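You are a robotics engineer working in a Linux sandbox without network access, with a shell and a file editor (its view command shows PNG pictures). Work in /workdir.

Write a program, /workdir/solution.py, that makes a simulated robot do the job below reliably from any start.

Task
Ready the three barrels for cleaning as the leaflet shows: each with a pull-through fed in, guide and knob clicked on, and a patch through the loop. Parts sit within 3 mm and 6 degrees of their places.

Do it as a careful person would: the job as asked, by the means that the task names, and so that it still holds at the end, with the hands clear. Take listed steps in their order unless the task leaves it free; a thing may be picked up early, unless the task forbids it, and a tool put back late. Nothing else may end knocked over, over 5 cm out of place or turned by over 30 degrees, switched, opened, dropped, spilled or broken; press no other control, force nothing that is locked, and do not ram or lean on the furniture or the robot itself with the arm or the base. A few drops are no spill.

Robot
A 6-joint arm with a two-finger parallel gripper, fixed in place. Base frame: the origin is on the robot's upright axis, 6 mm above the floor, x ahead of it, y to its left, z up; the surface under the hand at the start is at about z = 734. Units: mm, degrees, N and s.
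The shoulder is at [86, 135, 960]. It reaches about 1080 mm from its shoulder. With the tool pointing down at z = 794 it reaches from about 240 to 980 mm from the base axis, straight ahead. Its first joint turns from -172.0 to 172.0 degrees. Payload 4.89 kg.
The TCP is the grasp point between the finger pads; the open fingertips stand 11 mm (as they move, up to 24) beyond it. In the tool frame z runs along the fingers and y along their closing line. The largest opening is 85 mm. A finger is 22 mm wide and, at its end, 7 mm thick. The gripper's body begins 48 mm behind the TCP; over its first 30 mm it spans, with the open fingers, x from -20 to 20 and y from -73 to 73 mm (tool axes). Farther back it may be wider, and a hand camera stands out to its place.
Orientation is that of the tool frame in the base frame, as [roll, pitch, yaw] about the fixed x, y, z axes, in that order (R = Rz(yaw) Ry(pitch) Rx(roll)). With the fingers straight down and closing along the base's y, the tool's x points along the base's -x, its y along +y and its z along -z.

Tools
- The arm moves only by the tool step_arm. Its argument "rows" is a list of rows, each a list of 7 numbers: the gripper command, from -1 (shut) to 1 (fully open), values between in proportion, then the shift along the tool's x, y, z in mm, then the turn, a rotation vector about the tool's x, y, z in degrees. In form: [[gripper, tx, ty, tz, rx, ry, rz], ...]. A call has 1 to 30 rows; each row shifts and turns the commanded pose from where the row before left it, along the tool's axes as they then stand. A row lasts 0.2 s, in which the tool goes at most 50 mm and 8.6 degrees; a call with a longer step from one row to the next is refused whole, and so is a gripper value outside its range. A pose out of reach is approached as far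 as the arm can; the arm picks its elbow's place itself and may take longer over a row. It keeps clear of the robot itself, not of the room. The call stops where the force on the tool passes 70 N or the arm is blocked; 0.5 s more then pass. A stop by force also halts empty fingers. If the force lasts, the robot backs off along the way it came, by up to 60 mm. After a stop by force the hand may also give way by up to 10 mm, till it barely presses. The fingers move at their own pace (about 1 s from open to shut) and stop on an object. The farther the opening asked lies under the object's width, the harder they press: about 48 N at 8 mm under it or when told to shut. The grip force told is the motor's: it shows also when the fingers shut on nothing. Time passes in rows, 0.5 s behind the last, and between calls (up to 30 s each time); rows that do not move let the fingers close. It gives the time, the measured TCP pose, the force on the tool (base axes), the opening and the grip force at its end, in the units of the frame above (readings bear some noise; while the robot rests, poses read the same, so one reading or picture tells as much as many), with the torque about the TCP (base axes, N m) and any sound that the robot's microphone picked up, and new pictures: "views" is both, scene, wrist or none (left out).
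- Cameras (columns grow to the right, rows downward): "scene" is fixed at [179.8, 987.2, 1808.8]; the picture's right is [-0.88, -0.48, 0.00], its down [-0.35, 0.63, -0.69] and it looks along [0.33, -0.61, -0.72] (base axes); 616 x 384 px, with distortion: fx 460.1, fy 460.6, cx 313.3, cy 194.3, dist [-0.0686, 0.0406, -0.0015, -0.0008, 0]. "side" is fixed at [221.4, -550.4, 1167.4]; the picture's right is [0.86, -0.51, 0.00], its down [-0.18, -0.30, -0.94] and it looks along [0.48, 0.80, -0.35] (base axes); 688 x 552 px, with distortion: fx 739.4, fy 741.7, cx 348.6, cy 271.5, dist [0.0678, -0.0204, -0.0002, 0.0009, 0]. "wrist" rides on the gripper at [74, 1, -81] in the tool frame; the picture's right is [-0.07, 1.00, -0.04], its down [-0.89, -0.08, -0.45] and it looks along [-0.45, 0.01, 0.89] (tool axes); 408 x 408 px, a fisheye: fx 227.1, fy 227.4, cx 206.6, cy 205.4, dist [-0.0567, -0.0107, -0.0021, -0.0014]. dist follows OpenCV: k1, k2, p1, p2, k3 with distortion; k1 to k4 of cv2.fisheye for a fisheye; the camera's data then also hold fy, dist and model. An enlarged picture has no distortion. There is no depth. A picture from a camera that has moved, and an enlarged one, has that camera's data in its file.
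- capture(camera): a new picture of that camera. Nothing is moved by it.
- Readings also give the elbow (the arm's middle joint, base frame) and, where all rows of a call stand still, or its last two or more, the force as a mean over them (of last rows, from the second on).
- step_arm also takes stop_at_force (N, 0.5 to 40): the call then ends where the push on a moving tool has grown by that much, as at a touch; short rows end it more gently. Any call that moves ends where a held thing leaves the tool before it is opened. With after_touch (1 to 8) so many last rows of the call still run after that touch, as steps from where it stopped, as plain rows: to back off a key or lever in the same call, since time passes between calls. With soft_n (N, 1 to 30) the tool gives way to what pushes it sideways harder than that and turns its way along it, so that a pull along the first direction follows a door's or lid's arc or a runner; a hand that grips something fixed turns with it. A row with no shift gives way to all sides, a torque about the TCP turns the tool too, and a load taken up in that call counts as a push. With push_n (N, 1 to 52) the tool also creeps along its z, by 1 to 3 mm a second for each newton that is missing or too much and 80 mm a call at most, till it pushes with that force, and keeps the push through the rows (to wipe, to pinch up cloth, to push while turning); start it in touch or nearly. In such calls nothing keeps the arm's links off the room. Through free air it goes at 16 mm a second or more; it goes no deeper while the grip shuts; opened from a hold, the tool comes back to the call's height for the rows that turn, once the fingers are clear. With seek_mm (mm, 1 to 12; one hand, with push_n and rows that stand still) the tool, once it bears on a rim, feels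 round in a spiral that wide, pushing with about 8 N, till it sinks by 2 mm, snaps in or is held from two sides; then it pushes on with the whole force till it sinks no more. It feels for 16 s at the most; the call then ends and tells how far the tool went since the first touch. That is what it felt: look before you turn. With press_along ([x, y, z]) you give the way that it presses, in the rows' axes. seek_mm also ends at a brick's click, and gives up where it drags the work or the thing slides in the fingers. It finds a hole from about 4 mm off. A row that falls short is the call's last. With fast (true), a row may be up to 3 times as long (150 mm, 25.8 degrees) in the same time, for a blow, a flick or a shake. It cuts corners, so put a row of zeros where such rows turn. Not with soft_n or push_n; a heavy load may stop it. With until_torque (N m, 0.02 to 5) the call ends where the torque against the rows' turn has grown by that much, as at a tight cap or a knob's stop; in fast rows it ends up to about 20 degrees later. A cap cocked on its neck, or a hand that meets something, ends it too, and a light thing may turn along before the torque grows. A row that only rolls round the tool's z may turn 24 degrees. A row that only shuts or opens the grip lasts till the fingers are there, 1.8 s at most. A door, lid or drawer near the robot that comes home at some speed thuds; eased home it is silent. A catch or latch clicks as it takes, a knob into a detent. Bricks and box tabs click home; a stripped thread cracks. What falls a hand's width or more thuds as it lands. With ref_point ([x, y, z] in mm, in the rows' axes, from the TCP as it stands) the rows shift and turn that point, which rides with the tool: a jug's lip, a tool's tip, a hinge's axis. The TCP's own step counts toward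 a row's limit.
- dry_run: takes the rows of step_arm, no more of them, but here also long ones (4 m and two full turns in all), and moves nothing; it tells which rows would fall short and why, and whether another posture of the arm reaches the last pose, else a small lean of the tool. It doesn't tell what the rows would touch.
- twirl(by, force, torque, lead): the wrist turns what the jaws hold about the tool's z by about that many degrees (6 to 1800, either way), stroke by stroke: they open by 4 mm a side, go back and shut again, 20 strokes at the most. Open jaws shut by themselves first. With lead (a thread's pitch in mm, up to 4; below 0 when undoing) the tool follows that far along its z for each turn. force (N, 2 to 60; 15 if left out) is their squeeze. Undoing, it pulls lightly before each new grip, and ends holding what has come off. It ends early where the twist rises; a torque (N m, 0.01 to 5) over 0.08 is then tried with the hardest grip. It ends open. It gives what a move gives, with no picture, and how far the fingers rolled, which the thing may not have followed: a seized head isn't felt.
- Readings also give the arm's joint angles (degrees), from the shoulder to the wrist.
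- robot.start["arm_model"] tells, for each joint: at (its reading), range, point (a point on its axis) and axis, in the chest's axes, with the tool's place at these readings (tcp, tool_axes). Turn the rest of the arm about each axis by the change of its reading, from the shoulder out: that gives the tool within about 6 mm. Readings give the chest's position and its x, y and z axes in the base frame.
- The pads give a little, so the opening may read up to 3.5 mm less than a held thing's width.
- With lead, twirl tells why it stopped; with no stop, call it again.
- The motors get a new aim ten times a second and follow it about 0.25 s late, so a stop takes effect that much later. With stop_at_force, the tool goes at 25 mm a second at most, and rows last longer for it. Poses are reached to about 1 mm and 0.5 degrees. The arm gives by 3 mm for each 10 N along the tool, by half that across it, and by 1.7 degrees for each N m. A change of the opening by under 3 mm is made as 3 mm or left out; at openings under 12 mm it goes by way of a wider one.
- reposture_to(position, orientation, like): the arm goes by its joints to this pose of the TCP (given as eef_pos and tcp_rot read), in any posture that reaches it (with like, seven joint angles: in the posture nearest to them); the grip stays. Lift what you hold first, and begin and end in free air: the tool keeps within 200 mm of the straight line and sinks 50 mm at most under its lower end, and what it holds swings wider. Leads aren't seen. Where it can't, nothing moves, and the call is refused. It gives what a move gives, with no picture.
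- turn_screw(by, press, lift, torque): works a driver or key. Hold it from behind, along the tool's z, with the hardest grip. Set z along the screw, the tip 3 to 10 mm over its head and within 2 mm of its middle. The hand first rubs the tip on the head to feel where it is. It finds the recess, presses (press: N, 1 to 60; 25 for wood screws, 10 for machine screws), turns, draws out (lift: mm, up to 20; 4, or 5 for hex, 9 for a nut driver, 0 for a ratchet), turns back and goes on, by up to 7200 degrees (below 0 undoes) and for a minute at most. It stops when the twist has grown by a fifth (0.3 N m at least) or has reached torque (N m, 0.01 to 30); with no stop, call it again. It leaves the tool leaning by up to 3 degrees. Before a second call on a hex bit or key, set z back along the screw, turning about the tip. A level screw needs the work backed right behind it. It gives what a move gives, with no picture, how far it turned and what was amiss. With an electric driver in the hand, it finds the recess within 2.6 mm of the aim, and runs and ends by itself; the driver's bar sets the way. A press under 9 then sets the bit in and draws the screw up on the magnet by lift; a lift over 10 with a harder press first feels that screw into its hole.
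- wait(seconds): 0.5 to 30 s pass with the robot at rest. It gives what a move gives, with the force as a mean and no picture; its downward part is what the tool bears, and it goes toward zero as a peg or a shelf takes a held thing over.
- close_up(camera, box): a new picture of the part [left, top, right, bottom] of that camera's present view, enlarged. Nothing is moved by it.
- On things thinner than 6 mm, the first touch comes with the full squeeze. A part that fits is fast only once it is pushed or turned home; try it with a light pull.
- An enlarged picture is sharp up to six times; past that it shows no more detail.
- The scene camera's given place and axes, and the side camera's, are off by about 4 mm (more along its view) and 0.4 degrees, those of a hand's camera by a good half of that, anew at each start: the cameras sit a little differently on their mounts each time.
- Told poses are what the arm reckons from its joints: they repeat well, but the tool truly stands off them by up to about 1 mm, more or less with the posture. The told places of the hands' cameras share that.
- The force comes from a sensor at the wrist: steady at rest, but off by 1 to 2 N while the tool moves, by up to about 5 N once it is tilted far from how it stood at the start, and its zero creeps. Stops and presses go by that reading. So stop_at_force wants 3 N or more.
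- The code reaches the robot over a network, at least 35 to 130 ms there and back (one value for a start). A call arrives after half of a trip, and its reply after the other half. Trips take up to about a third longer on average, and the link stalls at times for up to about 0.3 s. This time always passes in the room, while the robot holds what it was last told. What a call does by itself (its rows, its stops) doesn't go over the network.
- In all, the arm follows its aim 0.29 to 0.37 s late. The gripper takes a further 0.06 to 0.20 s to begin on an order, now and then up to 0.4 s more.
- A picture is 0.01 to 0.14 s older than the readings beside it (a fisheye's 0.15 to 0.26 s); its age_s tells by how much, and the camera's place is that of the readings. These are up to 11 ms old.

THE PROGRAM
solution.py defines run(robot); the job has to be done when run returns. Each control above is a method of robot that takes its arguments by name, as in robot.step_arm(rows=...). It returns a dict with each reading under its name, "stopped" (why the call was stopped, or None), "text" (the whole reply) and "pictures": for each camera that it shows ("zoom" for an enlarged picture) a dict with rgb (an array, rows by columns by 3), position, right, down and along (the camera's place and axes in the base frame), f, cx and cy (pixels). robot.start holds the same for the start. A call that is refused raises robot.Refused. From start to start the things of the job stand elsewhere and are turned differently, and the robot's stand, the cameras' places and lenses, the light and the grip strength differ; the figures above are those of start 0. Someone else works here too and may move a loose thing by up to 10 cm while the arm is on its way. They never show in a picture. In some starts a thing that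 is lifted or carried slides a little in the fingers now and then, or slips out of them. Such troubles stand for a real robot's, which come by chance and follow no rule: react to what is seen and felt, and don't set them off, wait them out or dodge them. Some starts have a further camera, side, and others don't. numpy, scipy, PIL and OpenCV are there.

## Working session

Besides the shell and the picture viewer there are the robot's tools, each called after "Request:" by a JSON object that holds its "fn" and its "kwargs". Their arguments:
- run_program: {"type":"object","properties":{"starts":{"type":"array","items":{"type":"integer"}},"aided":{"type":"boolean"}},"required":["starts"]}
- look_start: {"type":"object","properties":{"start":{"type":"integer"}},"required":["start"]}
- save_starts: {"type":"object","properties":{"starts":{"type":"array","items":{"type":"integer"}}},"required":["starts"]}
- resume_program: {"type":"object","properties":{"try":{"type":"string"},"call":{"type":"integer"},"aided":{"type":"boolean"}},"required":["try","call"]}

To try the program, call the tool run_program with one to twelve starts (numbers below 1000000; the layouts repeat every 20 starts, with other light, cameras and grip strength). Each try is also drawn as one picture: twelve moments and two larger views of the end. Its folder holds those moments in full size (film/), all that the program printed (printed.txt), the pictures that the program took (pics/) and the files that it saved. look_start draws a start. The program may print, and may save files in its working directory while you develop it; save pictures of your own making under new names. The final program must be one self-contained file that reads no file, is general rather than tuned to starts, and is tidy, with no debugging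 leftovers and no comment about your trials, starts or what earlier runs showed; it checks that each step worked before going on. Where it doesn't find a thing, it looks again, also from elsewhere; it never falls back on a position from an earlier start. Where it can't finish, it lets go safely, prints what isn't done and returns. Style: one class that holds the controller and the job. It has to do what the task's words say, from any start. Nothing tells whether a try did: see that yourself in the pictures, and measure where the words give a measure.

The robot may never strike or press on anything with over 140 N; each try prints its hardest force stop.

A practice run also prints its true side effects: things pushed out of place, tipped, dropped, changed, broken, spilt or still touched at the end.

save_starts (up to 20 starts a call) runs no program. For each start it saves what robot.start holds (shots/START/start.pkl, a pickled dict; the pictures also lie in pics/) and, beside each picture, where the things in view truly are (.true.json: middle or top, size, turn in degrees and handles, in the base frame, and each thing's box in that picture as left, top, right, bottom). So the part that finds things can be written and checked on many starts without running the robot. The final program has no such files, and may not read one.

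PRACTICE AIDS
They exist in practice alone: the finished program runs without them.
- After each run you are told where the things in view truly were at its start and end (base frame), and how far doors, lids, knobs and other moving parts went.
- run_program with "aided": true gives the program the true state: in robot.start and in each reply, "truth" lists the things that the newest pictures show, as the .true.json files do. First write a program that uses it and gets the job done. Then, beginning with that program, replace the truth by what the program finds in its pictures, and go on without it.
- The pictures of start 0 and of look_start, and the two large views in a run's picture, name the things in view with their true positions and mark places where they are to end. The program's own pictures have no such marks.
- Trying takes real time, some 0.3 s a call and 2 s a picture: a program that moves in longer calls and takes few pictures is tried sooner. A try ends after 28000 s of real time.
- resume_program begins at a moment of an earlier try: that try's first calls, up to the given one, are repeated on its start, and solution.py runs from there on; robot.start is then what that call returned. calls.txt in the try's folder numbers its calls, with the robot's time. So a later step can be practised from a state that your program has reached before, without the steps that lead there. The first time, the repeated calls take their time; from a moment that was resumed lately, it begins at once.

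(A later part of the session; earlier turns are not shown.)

```bash
cd /workdir && ls && cat c7.py && wc -l src/*.py && cat mk.sh && ls runs
```

```text
__pycache__
base.py
c1.py
c2.py
c3.py
c4.py
c5.py
c6.py
c7.py
cal.pkl
calib.py
chk2.py
det.py
dev.py
dims.py
e.py
e1.py
ed.py
end_062.txt
idx.py
mk.sh
mont.py
off.py
pics
replay.py
runs
shots
solution.py
solution_062_clean.py.txt
src
src_046_backup
src_051_backup
src_058_backup
src_062_backup
start0
t.py
t1.py
t2.py
tools.py
v
x.py
x0.npy
from c4 import *
OLD={}
for f in sorted(glob.glob('src_062_backup/[a-e]_*.py')): exec(open(f).read(),OLD)
def aim(f,P):
    d=json.load(open(f[:-4]+'.json')); l=apply(inv(camera_of(d)),P)
    return norm(l[:2]/l[2]-(203.5-np.array([d['cx'],d['cy']]))/d['f'])*l[2], 204/d['f']*l[2]
for run in sys.argv[1:]:
    s=setup(run,list(PARTS)[:4]); s.opening=55; o=[]
    for i,(f,c,t) in enumerate(s.I):
        if t<450 or t>1080: continue
        for lane in LANES:
            e,h=aim(f,s.on_stand(MUZZLE_X-5,lane/2,30))
            if e<12 and 55<h<95: s.goto(c); s.follow_stand(lane,MUZZLE_X)
            e,h=aim(f,apply(s.bore(lane,MUZZLE_X),(-14,0,-1)))
            if e<4 and h<30:
                s.goto(c); a=OLD['Job'].see_neck(s,lane); kn=s.I[i+1][1]==c+1; da=db=m=0
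                if kn:
                    try: da=OLD['Job'].see_knob(s,lane)
                    except Mishap: da=-1; s.placed['knob',lane]=s.loose.pop()
                s.goto(c); b=s.see_neck(lane)
                if kn: db=s.see_knob(lane); m=s.placed['knob',lane].match
                o.append((c,a,b,da,db,m))
    o=np.array(o); print(run,len(o),'min match %.2f'%o[o[:,5]>0,5].min(),'differ:',o[(abs(o[:,1]-o[:,2])>.15)|(abs(o[:,3]-o[:,4])>.25)])
  231 src/a_geom.py
  141 src/b_vision.py
  166 src/c_search.py
   88 src/d_arm.py
 1079 src/e_job.py
 1705 total
#!/bin/bash
cd /workdir; if [ "$1" = clean ]; then cat src/[a-e]_*.py > solution.py; else cat src/[a-e]_*.py dev.py "$@" > solution.py; fi; python3 -m py_compile solution.py && wc -l solution.py
002_start0
003_start0
004_start0
005_start0
006_start0
007_start0
008_start0
009_start0
010_start0
011_start0
012_start0
014_start0
015_start0
016_start0
016_start10
016_start11
016_start14
016_start15
016_start16
016_start19
016_start2
016_start3
016_start5
016_start6
016_start8
017_start0
017_start1
017_start11
017_start14
017_start3
017_start4
017_start7
017_start9
018_start3
019_start3
020_start108
020_start26
020_start3
021_start26
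022_start3
023_start3
024_start3
025_start3
026_start3
027_start3
028_start3
029_start3
030_start3
031_start3
032_start26
033_start26
034_start26
035_start40
035_start41
035_start42
035_start43
035_start44
035_start45
035_start46
035_start47
035_start48
035_start49
036_start41
037_start41
038_start40
038_start43
038_start45
038_start47
038_start49
039_start47
040_start48
041_start47
042_start40
043_start40
044_start40
045_start50
045_start51
045_start52
045_start53
045_start54
045_start55
045_start56
045_start57
045_start58
045_start59
046_start60
046_start61
046_start62
046_start63
046_start64
046_start65
046_start66
046_start67
046_start68
046_start69
046_start73
046_start78
047_start80
047_start81
047_start82
047_start83
047_start84
047_start85
047_start86
047_start87
048_start80
048_start82
048_start83
048_start84
048_start85
048_start86
048_start87
048_start88
048_start89
048_start90
049_start100
049_start101
049_start102
049_start103
049_start104
049_start105
049_start106
049_start107
049_start109
049_start110
049_start111
049_start112
050_start102
050_start109
050_start110
051_start102
051_start109
051_start110
051_start111
052_start110
053_start113
053_start114
053_start115
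053_start116
053_start117
053_start118
053_start119
053_start120
053_start121
053_start123
053_start124
053_start125
054_start121
055_start121
056_start121
057_start82
057_start86
057_start87
057_start88
057_start89
057_start90
057_start91
057_start92
058_start126
058_start127
059_start128
059_start129
059_start130
059_start131
059_start132
059_start133
059_start134
059_start135
059_start136
059_start137
059_start138
059_start139
060_start140
060_start141
060_start142
060_start143
060_start144
060_start145
060_start161
060_start162
060_start163
060_start164
061_start138
061_start141
061_start143
061_start144
062_start146
062_start147
062_start148
062_start149
062_start150
062_start151
062_start152
062_start153
062_start154
062_start155
062_start156
062_start183
063_start157
063_start158
063_start159
063_start160
063_start165
063_start167
063_start170
063_start171
063_start181
063_start182
063_start184
063_start203
```

```bash
cd /workdir && diff -ru src_062_backup src | head -300
```

```text
diff -ru src_062_backup/a_geom.py src/a_geom.py
--- src_062_backup/a_geom.py	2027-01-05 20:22:19.274100420 +0000
+++ src/a_geom.py	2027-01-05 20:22:19.302844021 +0000
@@ -148,7 +148,11 @@
 CUPS = [turned([(PLATE_TOP, 9.1), (32.7, 9.1)], [(30.6, 5.4), (32.7, 7.4)], pose((CUP_X, y, 0), UPRIGHT))
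         for y in LANES]
 FERRULE, CRIMP = turned([(-138, 1), (-137, 2), (-118, 2)]), turned([(118, 2.25), (138, 2.25)])
+LEAFLET_SLOPE = 60
+PANEL_LINES = [wire((x, 12.5, 0.8), (x, 274.5, 0.8), 0.8) for x in np.linspace(-201, 201, 5)]
+PANEL_LINES += [wire((-201, y, 0.8), (201, y, 0.8), 0.8) for y in (12.5, 143.5)]
 SHAPES = {
+    'leaflet': shape([box((-210, 5.5, -3), (210, 302.5, 0)), *PANEL_LINES], 12),
     'stand': shape([box((-173, -73, 0), (173, 73, PLATE_TOP)), *POCKETS, *FORKS, *CUPS], 3),
     'barrel': shape([turned([(-100, 7), (100, 7)]), box((47.3, -10.2, -20), (79.9, 10.2, 10.1))]),
     'guide': shape([turned([(-14.4, 11.25), (14.4, 11.25)],
diff -ru src_062_backup/e_job.py src/e_job.py
--- src_062_backup/e_job.py	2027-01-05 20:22:19.274371841 +0000
+++ src/e_job.py	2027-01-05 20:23:41.909602196 +0000
@@ -67,6 +67,7 @@
         self.lens = robot.start['pictures']['wrist']
         self.mount = inv(self.tool) @ camera_of(self.lens)
         self.stand = None
+        self.leaflets = []
         self.white = np.zeros(3)
         self.survey_shifts = cycle((0, 0, -60, 30))
         self.first_views = None
@@ -291,13 +292,28 @@
         grey = np.median(sample(view.tone, project(view, [rims]))[0], axis=0)
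         self.white = grey - grey.mean()
 
+    def find_leaflet(self, views):
+        """Look for the leaflet behind the stand, so that its drawings are not taken for parts."""
+        def standing(x, y, yaw):
+            axes = turn(Z * (yaw - 90)) @ turn(X * LEAFLET_SLOPE)
+            return thing('leaflet', pose(self.stand.pose[:3, 3] + (x, y, 0), axes))
+
+        def near(guess):
+            points = points_of(standing(*guess))
+            useful = [view for view in views if within(view, project(view, points)).mean() > 0.1]
+            by, match = fit(lambda by: [(standing(*(guess + by)), view) for view in useful], (18, 18, 6))
+            return changed(standing(*(guess + by)), match=match)
+
+        leaflet = max(map(near, product((90, 135, 180), range(-175, 200, 50), [0])), key=lambda seen: seen.match)
+        self.leaflets = [leaflet] if leaflet.match > 0.6 else []
+
     def accounted_for(self, rough):
-        """Whether the lines of sight to a rough pose meet a known part, or what stands on the stand's plate."""
-        heights = np.arange(0, 80, 2)
+        """Whether the lines of sight to a rough pose meet a known part, the stand's fittings or the leaflet."""
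+        heights = np.arange(0, 260, 2)
         lines = axis_of(rough)[1:4, None] + np.outer(self.table + heights - rough.pose[2, 3], rough.sight)
         parts = [part for part in self.parts() if (part.kind, rough.kind) != (ROD, 'barrel')]
-        gaps = np.minimum(clearance(parts, lines).min(1), clearance([self.stand], lines[:, heights > 17]).min(1))
-        return np.median(gaps) < 3
+        to_fixtures = clearance([self.stand, *self.leaflets], lines[:, heights > 17]).min(1)
+        return np.median(np.minimum(clearance(parts, lines).min(1), to_fixtures)) < 3
 
     def recognise(self, guess, views, shift, upset=True):
         """The part as the views show it: about as the guess has it, or else upset in any way that it may lie."""
@@ -322,10 +338,10 @@
         new = search(*scene, 6, not_new, self.first_views) if self.first_views else []
         return search(*scene, 10, self.accounted_for) + new
 
-    def take_stock(self, kinds, views, rank=0):
+    def take_stock(self, kinds, views, rank=0, doubted=0):
         """Add the parts of these kinds which the views show best to the loose ones, till three of each are known."""
         def wanted():
-            return sum(other.kind == kind for other in self.things()) < len(LANES)
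+            return sum(other.kind == kind for other in self.things()) - doubted < len(LANES)
 
         def seen_twice(part):
             return len(showing(views, part)) > 1
@@ -372,9 +388,13 @@
     def find(self, kind):
         """A loose part of that kind, freshly measured. What is not where it was is looked for all over.
 
-        A doubtful sighting may be a mere picture on something tall, so it is first checked from afar.
+        A doubtful sighting may be a mere picture on something tall, so it is first checked from afar. Once the
+        fingers have failed three times at each known part, others are looked for.
         """
         self.false_sightings = []
+        ranks = [part.rank for part in self.loose if part.kind == kind]
+        if min(ranks, default=0) == 3:
+            self.take_stock([kind], self.survey(), -1, len(ranks))
         for _ in range(4):
             known = [part for part in self.loose if part.kind == kind]
             if known:
@@ -383,7 +403,8 @@
                 least = GOOD_MATCH if kind == 'patch' else SURE_MATCH - 0.05
                 part = expected if expected.sure else self.inspect(expected, least - 0.03, afar=True)
                 part = part and self.inspect(part, least)
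-                if part and not self.known_already(part):
+                in_place = part and expected.sure and norm((part.pose - expected.pose)[:3, 3]) < 3
+                if in_place or (part and not self.known_already(part)):
                     return part
                 self.false_sightings.append(expected.pose[:3, 3])
             self.take_stock([kind], self.survey(), -1)
@@ -446,15 +467,18 @@
         return self.see_rod(lane, TIP_X - 1, NECK_X + 20, np.arange(-3, 13, 3))
 
     def see_neck(self, lane):
-        """How much of the dark rod shows between the muzzle and its brass tip."""
+        """How much of the dark rod shows between the muzzle and its brass tip. It may lie to one side of the bore."""
         rod, muzzle = self.placed[ROD, lane], self.bore(lane, MUZZLE_X)
         lengths = np.arange(-2, 30, 0.1)
         line = apply(muzzle, np.outer(-lengths, X) - Z)
         view = self.look(line, 8)
         across = unit(np.cross(muzzle[:3, 0], view.camera[:3, 3] - line[0]))
-        tone = sample(view.tone, project(view, [line + by * across for by in (-1, -0.5, 0, 0.5, 1)])) - self.white
-        brass = np.median(tone[..., 0] - tone[..., 2], axis=0)
-        neck = lengths[np.cumsum(np.clip(brass - 0.42, -0.2, 0.2)).argmin()]
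+        necks = {}
+        for aside in range(-2, 3):
+            band = [line + (aside + by) * across for by in (-1, -0.5, 0, 0.5, 1)]
+            brass = np.median((sample(view.tone, project(view, band)) - self.white) @ (1, 0, -1), axis=0)
+            necks[aside] = lengths[np.cumsum(np.clip(brass - 0.42, -0.2, 0.2)).argmin()]
+        neck = necks[min(necks, key=lambda aside: necks[aside] + 0.5 * abs(aside))]
         rod.pose = muzzle @ pose((-neck - NECK_X * self.scale, 0, -1.2))
         return neck
 
@@ -535,7 +559,7 @@
             bite = (hold.depth - back) * np.sqrt(max(1 - along ** 2, 0)) + 11 * along + 4 * hold.skew ** 6
             if bite < 0.5 or (tool @ self.mount)[2, 3] < floor + 55:
                 continue
-            room = self.room(tool, opening)
+            room = min(self.room(tool, opening), clearance(self.leaflets, points_of(hand(tool, opening))).min() + 4)
             cost += 4 * back + 4 * max(6 - room, 0) + 3 * (12 - gap)
             tips = fingertips(tool, opening)
             cost += sum(2 * max(20 - norm(tips - spot, axis=1).min(), 0) for spot in part.bad_spots)
@@ -846,13 +870,19 @@
         return (inv(self.placed[ROD, lane].pose) @ knob.pose)[0, 3] / self.scale + KNOB_HALF - TIP_X
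 
     def see_knob(self, lane):
-        """Measure a hanging knob, and give how deep the tip sits in it."""
-        knob = changed(self.placed['knob', lane], pose=self.placed[ROD, lane].pose @ pose(X * (TIP_X - 4) * self.scale))
-        drooping = changed(knob, pose=knob.pose @ pose((-4, 0, -3), turn(Y * -14)))
-        knob = best_fit([knob, drooping], [self.look(points_of(knob), 12)], (2, 0.5, 0.5), (0, 4, 2))
-        if knob.match < FAIR_MATCH:
+        """Measure a hanging knob, and give how deep the tip sits in it. A poor sight is checked from two more sides."""
+        on_tip = self.placed[ROD, lane].pose @ pose(X * (TIP_X - 4) * self.scale)
+        level = changed(self.placed['knob', lane], pose=on_tip, sight=Z)
+        drooping = changed(level, pose=on_tip @ pose((-4, 0, -3), turn(Y * -14)))
+        knob = best_fit([level, drooping], [self.look(points_of(level), 12)], (2, 1.5, 0.5), (0, 4, 2))
+        if knob.match < GOOD_MATCH:
+            here, opening = self.tool, self.opening
+            knob = self.inspect(level, FAIR_MATCH)
+            self.travel(here, opening)
+        if knob:
+            self.placed['knob', lane] = knob
+        if not knob or norm((knob.pose - on_tip)[:3, 3]) > 12:
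             self.give_up_place('knob', lane)
-        self.placed['knob', lane] = knob
         return self.tip_depth(lane, knob)
 
     def click_knob(self, lane):
@@ -952,6 +982,7 @@
         views = self.find_stand()
         self.calibrate()
         views = [changed(view, camera=view.camera @ inv(told) @ self.mount) for view in views]
+        self.find_leaflet(views)
         self.take_stock(PARTS, views)
         self.first_views, self.laid_out = views, list(self.loose)
 
```

```bash
cd /workdir && sed -n 1,560p src/e_job.py
```

```text
# ---------------------------------------------------------------- the job

BORE = pose((0, 0, 44.7), turn(Y * -0.5))
# For each part, in the leaflet's order: where along its axis and from which sides it may be gripped, how far the
# fingertips go past that point, its width there, the opening that holds it, its place in its lane, and the likely
# errors (shift, swing) of a rough pose from the search, for a part as it is laid out and for one that has been upset.
PARTS = {
    'barrel': Record(
        grips=(25, 0, -25, -42), sides=(0,), depth=6, width=14, squeeze=0, place=BORE @ pose((-17.1, 0, 0)),
        doubt=((5, 1.5, 2), (1.5, 0.5, 1.5)), upset=((6, 5, 4), (12, 2, 3))),
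    'guide': Record(
        grips=(1,), sides=(0, 180), depth=4.8, width=22.5, squeeze=0, place=BORE @ pose((86.3, 0, 0)),
        doubt=(2.5, (0, 1, 8)), upset=(4, (0, 12, 15))),
    'pull-through': Record(
        grips=(-35, -12, 12), sides=(180,), depth=6, width=3, squeeze=0, place=BORE @ pose((-9.5, 0, -1)),
        doubt=((5, 1, 1.5), (20, 0.2, 0.6)), upset=((8, 3, 4), (25, 1.5, 1))),
    'knob': Record(
        grips=(0,), sides=(0,), depth=4.8, width=22.5, squeeze=0, place=BORE @ pose((-150, 0, -1)),
        doubt=(2.5, (0, 1, 8)), upset=(4, (0, 12, 15))),
    'patch': Record(
        grips=(17,), sides=(0, 180), depth=6, width=9, squeeze=5.5, place=pose((CUP_X, 0, 45.3), UPRIGHT),
        doubt=(3, (0, 2, 2)), upset=(4, (0, 12, 12))),
}
ROUGH_TABLE, RACK_TOP = 734, 9
MOST_TRIES = 14
WORK_LOW, WORK_HIGH = (400, -360), (1060, 830)
SURE_MATCH, GOOD_MATCH, FAIR_MATCH = 0.68, 0.52, 0.42
NUDGES = 0.9 * np.array([(0, 0), (0, 1), (0, -1), (1, 0), (-1, 0), (0, 2), (0, -2)])
ROD, ROD_OPENING = 'pull-through', 15
FINGER_ROOM = 8.6
WEAVE = ((-11, 0.2, -1.4), (-3, 0.2, 1.7), (3, -0.4, -0.6))
# How a barrel can rest aslant in the mouth of a pocket: its roll, and the offset and height of its axis there.
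CRADLES = ((45, 6.9, 46.5), (60, 6.7, 45.4), (90, 4, 46.3), (120, 4, 50))


class Mishap(Exception):
    """A step went wrong; a new attempt may mend it."""


def holds_of(part, anyhow):
    """The ways to hold a part, but for the roll about its axis.

    To be moved anyhow, it may be held gently anywhere along its length, and a short one also askew or by its ends.
    """
    spec, half = PARTS[part.kind], -part.shape.low[0] - 1
    grips, sides = ((0, *np.linspace(-half, half, 10) * 0.93), (0, 180)) if anyhow else (spec.grips, spec.sides)
    width, length = spec.width * part.scale, 2 * half * part.scale
    for grip, side, pitch in product(grips, sides, PITCHES):
        yield Record(at=pose(X * grip * part.scale, turn(Y * pitch) @ turn(Z * side) @ DOWN), skew=0,
                     width=width, squeeze=max(spec.squeeze, anyhow * (width - 4)), depth=spec.depth,
                     cost=min(abs(grip - grips[0]) / 2, 20 + abs(grip) / 20))
    for aside, side, pitch in product((0, 8, -8), range(0, 360, 30), (0, 12, -12) if anyhow and half < 30 else ()):
        straight, skew = np.abs(heading(side)[:2])
        if side % 180:
            yield Record(at=pose(axes=turn(Y * pitch) @ turn(Z * side) @ DOWN) @ pose(X * aside), skew=skew,
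                         width=skew * length + straight * width, squeeze=(width if side % 90 else length) - 4,
                         depth=spec.depth - 4 * skew ** 6, cost=abs(aside) / 2 + 30 * straight ** 0.3)


class Job:
    def __init__(self, robot):
        self.robot = robot
        self.read(robot.start)
        self.opening = 85
        self.lens = robot.start['pictures']['wrist']
        self.mount = inv(self.tool) @ camera_of(self.lens)
        self.stand = None
        self.leaflets = []
        self.white = np.zeros(3)
        self.survey_shifts = cycle((0, 0, -60, 30))
        self.first_views = None
        self.false_sightings = []
        self.loose = []
        self.placed = {}
        self.done = set()
        self.laid_out = []
        self.held = None
        self.step = None
        self.tries = Counter()
        self.clicked = set()
        self.shaken = False

    # ------------------------------------------------------------ what is known

    @property
    def scale(self):
        return self.stand.scale

    @property
    def table(self):
        return self.stand.pose[2, 3] if self.stand else ROUGH_TABLE

    @property
    def snapped(self):
        return self.step in self.clicked

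    def on_stand(self, *point):
        return apply(frame_of(self.stand), point)

    def over_stand(self, points, margin):
        return clearance([self.stand], points * (1, 1, 0) + Z * (self.table + 1)).min() < margin

    def lanes(self):
        """The lanes in the order of work: the farthest first, so that the hand need not reach over finished ones."""
        return sorted(LANES, key=lambda lane: -norm(self.on_stand(0, lane, 0) - SHOULDER))

    def carried(self, tool):
        return changed(self.held, pose=tool @ self.held.in_hand)

    def parts(self):
        return self.loose + list(self.placed.values())

    def things(self):
        return ([self.stand] if self.stand else []) + self.parts()

    def nominal(self, kind, lane):
        place = PARTS[kind].place
        return self.stand.pose @ pose((place[:3, 3] + Y * lane) * self.scale, place[:3, :3])

    def goal(self, kind, lane):
        """A part's place. What lines up with a bore follows the barrel, which has some play in the stand."""
        if kind in ('barrel', 'patch'):
            return self.nominal(kind, lane)
        return self.placed['barrel', lane].pose @ inv(self.nominal('barrel', lane)) @ self.nominal(kind, lane)

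    def bore(self, lane, x):
        """The frame on the axis of a lane's barrel, at the stand's x."""
        return self.placed['barrel', lane].pose @ pose(X * (x - PARTS['barrel'].place[0, 3]) * self.scale)

    def error_of(self, kind, lane):
        """A placed part's pose in the frame of its goal."""
        return inv(self.goal(kind, lane)) @ self.placed[kind, lane].pose

    # ------------------------------------------------------------ moving

    def read(self, reply):
        self.tool = pose(reply['eef_pos'], Rotation.from_euler('xyz', reply['tcp_rot'], degrees=True).as_matrix())
        self.width = reply['grip_width']
        self.gripping = self.width > 1.2 and reply['grip_force'] > 1
        self.force = np.array(reply.get('mean force', reply['force']))

    def move(self, *goals, step=40, rest=0, touch=None):
        """Through the goals, from the measured pose. Tells whether a touch of that many newtons ended it early."""
        poses = [self.tool]
        for goal in goals:
            poses += path(poses[-1], goal, step)
        poses += poses[-1:] * rest
        steps = [inv(before) @ after for before, after in zip(poses, poses[1:])]
        rows = np.array([[self.opening / 42.5 - 1, *by[:3, 3], *turn_vector(by[:3, :3])] for by in steps]).tolist()
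        for first in range(0, len(rows), 30):
            reply = self.robot.step_arm(rows=rows[first:first + 30], **({'stop_at_force': touch} if touch else {}))
            self.read(reply)
            if any(sound in reply['text'] for sound in ('snap', 'click')):
                self.clicked.add(self.step)
            if reply['stopped']:
                if touch and 'force' in reply['stopped']:
                    return True
                raise Mishap(reply['stopped'])
        return False

    def settle(self, goal):
        """To the goal, making up for what the joints' friction leaves undone."""
        for _ in range(3):
            self.move(goal, step=15, rest=1)
            if norm(self.tool[:3, 3] - goal[:3, 3]) < 0.5:
                break

    def set_fingers(self, opening):
        self.opening = opening
        self.move(rest=3)

    def press(self, force, limit):
        """Creep along the fingers, no farther than the limit, till they bear with that force. Tells whether they do."""
        self.move(rest=3)
        start, free = self.tool, self.force
        for _ in range(20):
            missing = force - (free - self.force) @ start[:3, 2]
            if missing < 0.6 or (inv(start) @ self.tool)[2, 3] > limit:
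                break
            self.move(self.tool @ pose(Z * np.clip(0.4 * missing, 0.6, 1)), rest=3)
        return missing < 0.6

    def lifted(self, tool):
        """The pose, raised so far that the hand and what it holds pass over everything."""
        moving = [hand(tool, self.opening)] + ([self.carried(tool)] if self.held else [])
        lowest = min(points_of(part)[:, 2].min() for part in moving)
        highest = max([points_of(other)[:, 2].max() for other in self.things()] + [self.table + 65])
        return shifted(tool, Z * max(highest + 14 - lowest, 0))

    def travel(self, goal, opening=None):
        """Up, across, and to the goal or to the lowest safe place over it."""
        up = self.lifted(self.tool)
        if up[2, 3] > self.tool[2, 3] + 3:
            self.move(up, step=25)
        if opening is not None:
            self.opening = opening
        self.move(self.lifted(goal), rest=2 if self.held or abs(self.width - self.opening) < 3 else 5)

    def descend(self, tool, spare=0):
        """Bring the open fingers to a pose along their own line, or till they touch with that much to spare."""
        free = self.force
        if not self.move(tool @ pose(-Z * 40), tool, step=8, touch=8):
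            self.settle(tool @ pose(-Z * 1.5 * ((free - self.force) @ tool[:3, 2] > 4)))
        elif (inv(self.tool) @ tool)[2, 3] < spare:
            self.move(self.tool @ pose(-Z * 2))
        else:
            self.move(tool @ pose(-Z * 45), step=15)
            raise Mishap('the fingers met something on their way')

    # ------------------------------------------------------------ seeing

    def look(self, points, margin):
        """An enlarged picture of the points and about that many millimetres around them."""
        lens, local = self.lens, apply(inv(self.tool @ self.mount), np.reshape(points, (-1, 3)))
        off_axis = np.arccos(unit(local)[:, 2:])
        radius = lens['f'] * off_axis * np.polyval([*lens['dist'][::-1], 1], off_axis ** 2)
        pixels = (lens['cx'], lens['cy']) + radius * unit(local[:, :2])
        half = np.ptp(pixels, axis=0).max() / 2 + lens['f'] * np.arctan(margin / norm(local, axis=1).mean())
        half, middle = int(np.clip(half, 30, 125)), (pixels.min(0) + pixels.max(0)) / 2
        column, row = np.clip(middle, half, np.array(lens['rgb'].shape[1::-1]) - half).astype(int).tolist()
        reply = self.robot.close_up(camera='wrist', box=[column - half, row - half, column + half, row + half])
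        blockers = [hand(self.tool, self.width), *self.things()] + ([self.carried(self.tool)] if self.held else [])
        return view_of(reply['pictures']['zoom'], self.tool @ self.mount, blockers)

    def look_along(self, part):
        """Enlarged pictures of those stretches of a part that are before the camera."""
        low, high = part.shape.low[0], part.shape.high[0]
        count = int((high - low) / 110) + 1
        centres = apply(frame_of(part), np.outer(low + (np.arange(count) + 0.5) * (high - low) / count, X))
        return [self.look(centre, (high - low) / count / 2 + 15) for centre in centres
                if angle(apply(inv(self.tool @ self.mount), centre), Z) < 44]

    def face(self, point, azimuth, tilt, distance):
        """Bring the camera to look at a point from that side, tilted so far from overhead."""
        axes = turn(Z * azimuth) @ DOWN
        eye = point + distance * turn(Z * azimuth) @ turn(Y * tilt) @ Z
        self.travel(within_reach(pose(eye - axes @ self.mount[:3, 3], axes), point), None if self.held else 85)

    def overview(self, x, y):
        point = np.array([x, y, self.table])
        self.face(point, 180, 11, 420)
        return self.look(point, 190)

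    def survey(self):
        """Pictures of the whole work area, each time from other places."""
        shift = next(self.survey_shifts)
        across = np.arange(-170, 650, 195) + shift
        return [self.overview(x, y) for x, row in ((620 + shift, across), (840 + shift, across[::-1])) for y in row]

    def find_stand(self):
        for _ in range(3):
            views = self.survey()
            for rough in search('stand', views, self.white, WORK_LOW, WORK_HIGH, self.table, 1, 3):
                rough.pose = shifted(rough.pose, -Z * PLATE_TOP)
                stand = best_fit([changed(way, scale=scale) for way in either_way(rough) for scale in (0.93, 1.03)],
                                 showing(views, rough), 6, (0, 0, 3), 0.04)
                if stand.match > GOOD_MATCH:
                    self.stand = stand
                    return views
        raise Mishap('the stand is not to be seen')

    def calibrate(self):
        """Measure how the camera sits on the hand, the stand's place and scale, and the colour of the light."""
        views, yaw = [], heading_of(self.stand.pose[:3, 0])
        inward = yaw + 90 * np.sign((SHOULDER - self.stand.pose[:3, 3]) @ self.stand.pose[:3, 1])
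        for x, azimuth in ((95, yaw), (-20, inward), (95, yaw + 180)):
            self.face(self.on_stand(x, 0, 25), azimuth, 20, 210)
            views.append(self.look(self.on_stand(x, 0, 25), 85))

        def stand_at(by):
            return changed(self.stand, pose=self.stand.pose @ pose(by[:3], turn(Z * by[3])), scale=self.scale + by[4])

        def mount_at(by):
            return pose(self.mount[:3, 3] + (by[5], by[6], 0), self.mount[:3, :3] @ turn(by[7:10]))

        by, match = fit(lambda by: [(stand_at(by), view)
                                    for view in wobbled(views, by[10:], inv(self.mount) @ mount_at(by))],
                        [3, 3, 4, 0.7, 0.012, 3, 3, 0.3, 0.3, 0.3, *[0.04] * 6])
        self.stand, self.mount = stand_at(by), mount_at(by)
        self.set_fingers(30)
        view = changed(self.look(apply(self.tool, (11, 0, 6)), 33), blockers=[])
        marks = best_fit([pads(self.tool @ pose(Z * z), self.width) for z in range(-8, 9, 2)], [view], (0.2, 0.3, 2), 0)
        if min(match, marks.match) < SURE_MATCH:
            raise Mishap('the camera could not be calibrated')
        depth = (inv(self.tool) @ marks.pose)[2, 3]
        self.mount, self.stand.pose = shifted(self.mount, -Z * depth), shifted(self.stand.pose, Z * depth)
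        view = self.look(self.on_stand(POCKET_X, 0, 36), 75)
        rims = [self.on_stand(POCKET_X + x, lane + y, 36)
                for lane, x, y in product(LANES, range(-18, 19, 3), (-13, 13))]
        grey = np.median(sample(view.tone, project(view, [rims]))[0], axis=0)
        self.white = grey - grey.mean()

    def find_leaflet(self, views):
        """Look for the leaflet behind the stand, so that its drawings are not taken for parts."""
        def standing(x, y, yaw):
            axes = turn(Z * (yaw - 90)) @ turn(X * LEAFLET_SLOPE)
            return thing('leaflet', pose(self.stand.pose[:3, 3] + (x, y, 0), axes))

        def near(guess):
            points = points_of(standing(*guess))
            useful = [view for view in views if within(view, project(view, points)).mean() > 0.1]
            by, match = fit(lambda by: [(standing(*(guess + by)), view) for view in useful], (18, 18, 6))
            return changed(standing(*(guess + by)), match=match)

        leaflet = max(map(near, product((90, 135, 180), range(-175, 200, 50), [0])), key=lambda seen: seen.match)
        self.leaflets = [leaflet] if leaflet.match > 0.6 else []

    def accounted_for(self, rough):
        """Whether the lines of sight to a rough pose meet a known part, the stand's fittings or the leaflet."""
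        heights = np.arange(0, 260, 2)
        lines = axis_of(rough)[1:4, None] + np.outer(self.table + heights - rough.pose[2, 3], rough.sight)
        parts = [part for part in self.parts() if (part.kind, rough.kind) != (ROD, 'barrel')]
        to_fixtures = clearance([self.stand, *self.leaflets], lines[:, heights > 17]).min(1)
        return np.median(np.minimum(clearance(parts, lines).min(1), to_fixtures)) < 3

    def recognise(self, guess, views, shift, upset=True):
        """The part as the views show it: about as the guess has it, or else upset in any way that it may lie."""
        spec = PARTS[guess.kind]
        part = best_whole_fit(either_way(guess), views, shift, spec.doubt[1])
        if upset and part.match < SURE_MATCH:
            core = cropped(guess, norm(guess.shape.edges[:, 1:3], axis=1) < spec.width / 2 + 1)
            fallen = changed(best_whole_fit(postures(core, self.table), views, *spec.upset), shape=guess.shape)
            swing = np.multiply(spec.upset[1], (1, 0.4, 0.4))
            for _ in range(2):
                fallen = best_whole_fit(lookalikes(fallen), views, (4, 1.5, 1.5), swing)
            if fallen.match > part.match + 0.06:
                return fallen
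        return part

    def sightings(self, kind, views):
        """Rough poses of what has the colour of that kind, and of what has turned up since the first survey."""
        def not_new(rough):
            return self.accounted_for(rough) or clearance(self.laid_out, rough.pose[None, :3, 3])[0] < 3

        scene = kind, views, self.white, WORK_LOW, WORK_HIGH, self.table, self.scale
        new = search(*scene, 6, not_new, self.first_views) if self.first_views else []
        return search(*scene, 10, self.accounted_for) + new

    def take_stock(self, kinds, views, rank=0, doubted=0):
        """Add the parts of these kinds which the views show best to the loose ones, till three of each are known."""
        def wanted():
            return sum(other.kind == kind for other in self.things()) - doubted < len(LANES)

        def seen_twice(part):
            return len(showing(views, part)) > 1

        def merit(part):
            misses = sum(norm(part.pose[:2, 3] - spot[:2]) < part.shape.high[0] for spot in self.false_sightings)
            return part.match * part.score ** 0.3 * 0.8 ** misses * (1.15 if seen_twice(part) else 1)

        for (upset, least), kind in product(((False, SURE_MATCH - 0.04), (True, GOOD_MATCH)), kinds):
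            if wanted() and (upset or not self.first_views):
                parts = [self.recognise(rough, showing(views, rough), PARTS[kind].doubt[0], upset)
                         for rough in self.sightings(kind, views)]
                for part in sorted(parts, key=merit, reverse=True):
                    if wanted() and part.match > least and not self.known_already(part):
                        likely = seen_twice(part) and part.match > SURE_MATCH
                        sure = likely and part.match > SURE_MATCH + 0.05 and not self.first_views
                        self.loose.append(changed(part, sure=sure, rank=rank if likely else 1))

    def known_already(self, part):
        """Whether a part would lie where something else is."""
        middle = part.pose[None, :3, 3]
        gap = min(clearance(self.parts(), middle)[0], clearance([self.stand], middle + 3 * Z)[0])
        return gap < PARTS[part.kind].width / 4

    def inspect(self, part, least=GOOD_MATCH, afar=False):
        """The part as measured from two sides, or None if it is not there. A doubtful sight gets a second round."""
        for aside in (0, 25):
            middle, views = part.pose[:3, 3], []
            if afar or part.kind in ('barrel', 'patch'):
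                tilt, azimuths = 26, heading_of(SHOULDER - middle) + np.array([-50, 50])
            elif part.kind == ROD:
                tilt, azimuths = 22, heading_of(part.pose[:3, 0]) + np.array([-90, 90])
            else:
                tilt, azimuths = 34, heading_of(part.pose[:3, 0]) + np.array([0, 180])
            for azimuth in sorted(azimuths + aside, key=lambda azimuth: angle(heading(azimuth), self.tool[:3, 0])):
                self.face(middle, azimuth, tilt, 440 if afar else 230)
                views += self.look_along(part)
            seen = self.recognise(part, views, 2.5)
            if seen.match > SURE_MATCH or seen.match < 0.35:
                break
            part = seen if seen.match > GOOD_MATCH else part
        return changed(seen, views=views, sure=True) if seen.match > least else None

    def find(self, kind):
        """A loose part of that kind, freshly measured. What is not where it was is looked for all over.

        A doubtful sighting may be a mere picture on something tall, so it is first checked from afar. Once the
        fingers have failed three times at each known part, others are looked for.
        """
        self.false_sightings = []
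        ranks = [part.rank for part in self.loose if part.kind == kind]
        if min(ranks, default=0) == 3:
            self.take_stock([kind], self.survey(), -1, len(ranks))
        for _ in range(4):
            known = [part for part in self.loose if part.kind == kind]
            if known:
                expected = min(known, key=lambda part: (part.rank, norm(part.pose[:3, 3] - SHOULDER)))
                self.loose = [part for part in self.loose if part is not expected]
                least = GOOD_MATCH if kind == 'patch' else SURE_MATCH - 0.05
                part = expected if expected.sure else self.inspect(expected, least - 0.03, afar=True)
                part = part and self.inspect(part, least)
                in_place = part and expected.sure and norm((part.pose - expected.pose)[:3, 3]) < 3
                if in_place or (part and not self.known_already(part)):
                    return part
                self.false_sightings.append(expected.pose[:3, 3])
            self.take_stock([kind], self.survey(), -1)
        self.tries[self.step] += 4
        raise Mishap(f'no {kind} is to be seen')

    def move_stand(self, stand):
        for part in self.placed.values():
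            part.pose = stand.pose @ inv(self.stand.pose) @ part.pose
        self.stand = stand

    def follow_stand(self, lane, x):
        """Measure the stand and a lane's barrel anew from where the hand is. Tells whether the stand was there."""
        view = self.look(self.on_stand(x, lane / 2, 30), 70)
        guesses = [changed(self.stand, pose=self.stand.pose @ pose(X * drag)) for drag in (0, -8, 8)]
        stand = best_fit(guesses, [view], (2, 1.5, 0), (0, 0, 0.4))
        if stand.match < FAIR_MATCH:
            return False
        self.move_stand(stand)
        if ('barrel', lane) in self.placed:
            barrel = changed(self.placed['barrel', lane], pose=self.goal('barrel', lane))
            barrel = fitted(barrel, [view], (0.4, 0.4, 0), (0, 0, 0.15), wobble=0)
            if barrel.match > GOOD_MATCH:
                self.placed['barrel', lane] = barrel
        return True

    def find_stand_again(self):
        middle = self.stand.pose[:2, 3]
        views = [self.overview(*self.on_stand(x, 0, 0)[:2]) for x in (-130, 130)]
        guesses = [self.stand]
        for rough in search('stand', views, self.white, middle - 330, middle + 330, self.table, self.scale, 3):
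            guesses += [changed(self.stand, pose=shifted(way.pose, -Z * PLATE_TOP)) for way in either_way(rough)
                        if way.pose[:3, 0] @ self.stand.pose[:3, 0] > 0]
        views = [changed(view, blockers=view.blockers[:1]) for view in views]
        self.move_stand(best_fit(guesses, views, (7, 7, 0), (0, 0, 3)))

    def check_lane(self, lane, x, axes, opening=None):
        """Look at a lane from just over its point x, with the tool's axes as they will stand there."""
        for _ in range(3):
            point = self.on_stand(x, lane, 35)
            self.travel(within_reach(pose(point - axes @ (45, 0, 95), axes), point), opening)
            if self.follow_stand(lane, x):
                return
            self.find_stand_again()
        raise Mishap('the stand is not to be seen')

    def see_rod(self, lane, low, high, offsets, rolls=(0,)):
        """Measure a lane's pull-through by its stretch from low to high. Tells whether that was to be seen."""
        rod, along = self.placed[ROD, lane], self.error_of(ROD, lane)[0, 3]
        piece = cropped(rod, (rod.shape.edges[:, 0] > low) & (rod.shape.edges[:, 0] < high))
        guesses = [changed(piece, pose=rolled(self.goal(ROD, lane) @ pose(X * (along + offset)), roll))
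                   for offset in offsets for roll in rolls]
        view = self.look(np.vstack([points_of(guess) for guess in guesses]), 8)
        seen = best_fit(guesses, [view], (1.5, 0.7, 0.2), (12 * (len(rolls) > 1), 0, 0), 0, 0.02)
        if seen.match > 0.45:
            rod.pose = seen.pose
        return seen.match > 0.45

    def see_tip(self, lane):
        return self.see_rod(lane, TIP_X - 1, NECK_X + 20, np.arange(-3, 13, 3))

    def see_neck(self, lane):
        """How much of the dark rod shows between the muzzle and its brass tip. It may lie to one side of the bore."""
        rod, muzzle = self.placed[ROD, lane], self.bore(lane, MUZZLE_X)
        lengths = np.arange(-2, 30, 0.1)
        line = apply(muzzle, np.outer(-lengths, X) - Z)
        view = self.look(line, 8)
        across = unit(np.cross(muzzle[:3, 0], view.camera[:3, 3] - line[0]))
        necks = {}
        for aside in range(-2, 3):
            band = [line + (aside + by) * across for by in (-1, -0.5, 0, 0.5, 1)]
            brass = np.median((sample(view.tone, project(view, band)) - self.white) @ (1, 0, -1), axis=0)
            necks[aside] = lengths[np.cumsum(np.clip(brass - 0.42, -0.2, 0.2)).argmin()]
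        neck = necks[min(necks, key=lambda aside: necks[aside] + 0.5 * abs(aside))]
        rod.pose = muzzle @ pose((-neck - NECK_X * self.scale, 0, -1.2))
        return neck

    def see_loop(self, lane, offsets):
        return self.see_rod(lane, CRIMP_X - 1, END_X + 1, offsets, range(-75, 90, 30))

    def see_held(self, in_hand, shift, swing):
        """Where and how well the held part is seen in the tool's frame, and whether it has moved from the given pose.

        Only its side towards the camera shows. The pads leave it free in their own plane only, and flatten a patch.
        """
        part, spec = changed(self.held, pose=self.tool @ in_hand), PARTS[self.held.kind]
        part = cropped(part, apply(inv(self.tool), points_of(part))[:, 0] > -18)
        view = self.look(points_of(part), 14)
        grip = apply(in_hand, X * part.grip)
        soft = spec.squeeze > 0
        girth = min((self.width - 0.5) / spec.width / self.scale, 1) if soft else 1

        def slid(by):
            return rolled(shifted(swung(in_hand, by[3:6], grip), by[:3]), by[6])

        def shown(by):
            return changed(part, pose=self.tool @ np.diag([1, girth + by[7], 1, 1]) @ slid(by))

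        by, match = fit(lambda by: [(shown(by), view)],
                        [shift[0], 0.4, shift[1], 0.7, swing, 0.7, 4 * (part.kind == 'barrel'), 0.07 * soft])
        moved = match > 0 and outline_shift(shown(by * (np.arange(8) == 7)), shown(by), view) > 3.5
        return Record(in_hand=slid(by), match=match, moved=moved)

    def follow_held(self, seen):
        if seen.match < FAIR_MATCH:
            raise Mishap(f'the {self.held.kind} is not in the fingers as it should be')
        self.held.in_hand = seen.in_hand

    def check_held(self, swing=4):
        """Follow any slide of the held part since it was last seen."""
        seen = self.see_held(self.held.in_hand, (0.5, 2.5), swing)
        if seen.moved or seen.match < FAIR_MATCH:
            self.follow_held(seen)
            self.held.slid = True

    # ------------------------------------------------------------ handling

    def room(self, tool, opening):
        """How much room the hand has at that pose; below zero if it can't get there and away."""
        return clearance(self.things(), points_of(hand(tool, opening)), 10).min() if workable(tool) else -1

    def tool_for(self, goal, in_hand, width, may_roll, room=0):
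        """The most upright tool pose that brings a part of that width, held so, to its goal; None if there is none."""
        tools = goal @ (ROLLS if may_roll else ROLLS[:1]) @ inv(in_hand)
        cost = tilt_of(tools) - tools[:, :3, 0] @ self.tool[:3, 0]
        for tool in tools[np.argsort(cost)]:
            if tilt_of(tool) < 60 and self.room(tool, width + 10) >= room:
                return tool
        return None

    def plan_grasp(self, part, goal, anyhow=False):
        """The grasp, as upright as reach and neighbours allow, that takes the part to its goal, or None."""
        floor = min(self.table + RACK_TOP + 2, points_of(part)[:, 2].min() + 0.5)
        if self.over_stand(part.pose[None, :3, 3], 0):
            floor = self.on_stand(0, 0, PLATE_TOP)[2] + 0.7
        options = []
        for hold in holds_of(part, anyhow):
            tools, placing = part.pose @ ROLLS @ hold.at, tilt_of(goal @ ROLLS @ hold.at)
            placing = placing if part.kind == 'barrel' else placing.min()
            costs = hold.cost + tilt_of(tools) + placing - tools[:, :3, 0] @ self.tool[:3, 0]
            usable = np.maximum(tilt_of(tools), placing) < 60
            options += [(cost, hold, tool) for cost, tool in zip(costs[usable], tools[usable])]
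        best = None
        for (cost, hold, tool), gap in product(sorted(options, key=lambda option: option[0]), (12, 7)):
            if best and cost > best.cost:
                break
            tool, opening = tool @ pose(Z * (hold.depth - fingertip(hold.width))), hold.width + gap
            depth = min(points_of(hand(tool, width))[:, 2].min() for width in (hold.width, opening))
            back = max(floor - depth, 0) / -tool[2, 2]
            tool = tool @ pose(-Z * back)
            along = abs(tool[:3, 2] @ part.pose[:3, 0])
            bite = (hold.depth - back) * np.sqrt(max(1 - along ** 2, 0)) + 11 * along + 4 * hold.skew ** 6
            if bite < 0.5 or (tool @ self.mount)[2, 3] < floor + 55:
```

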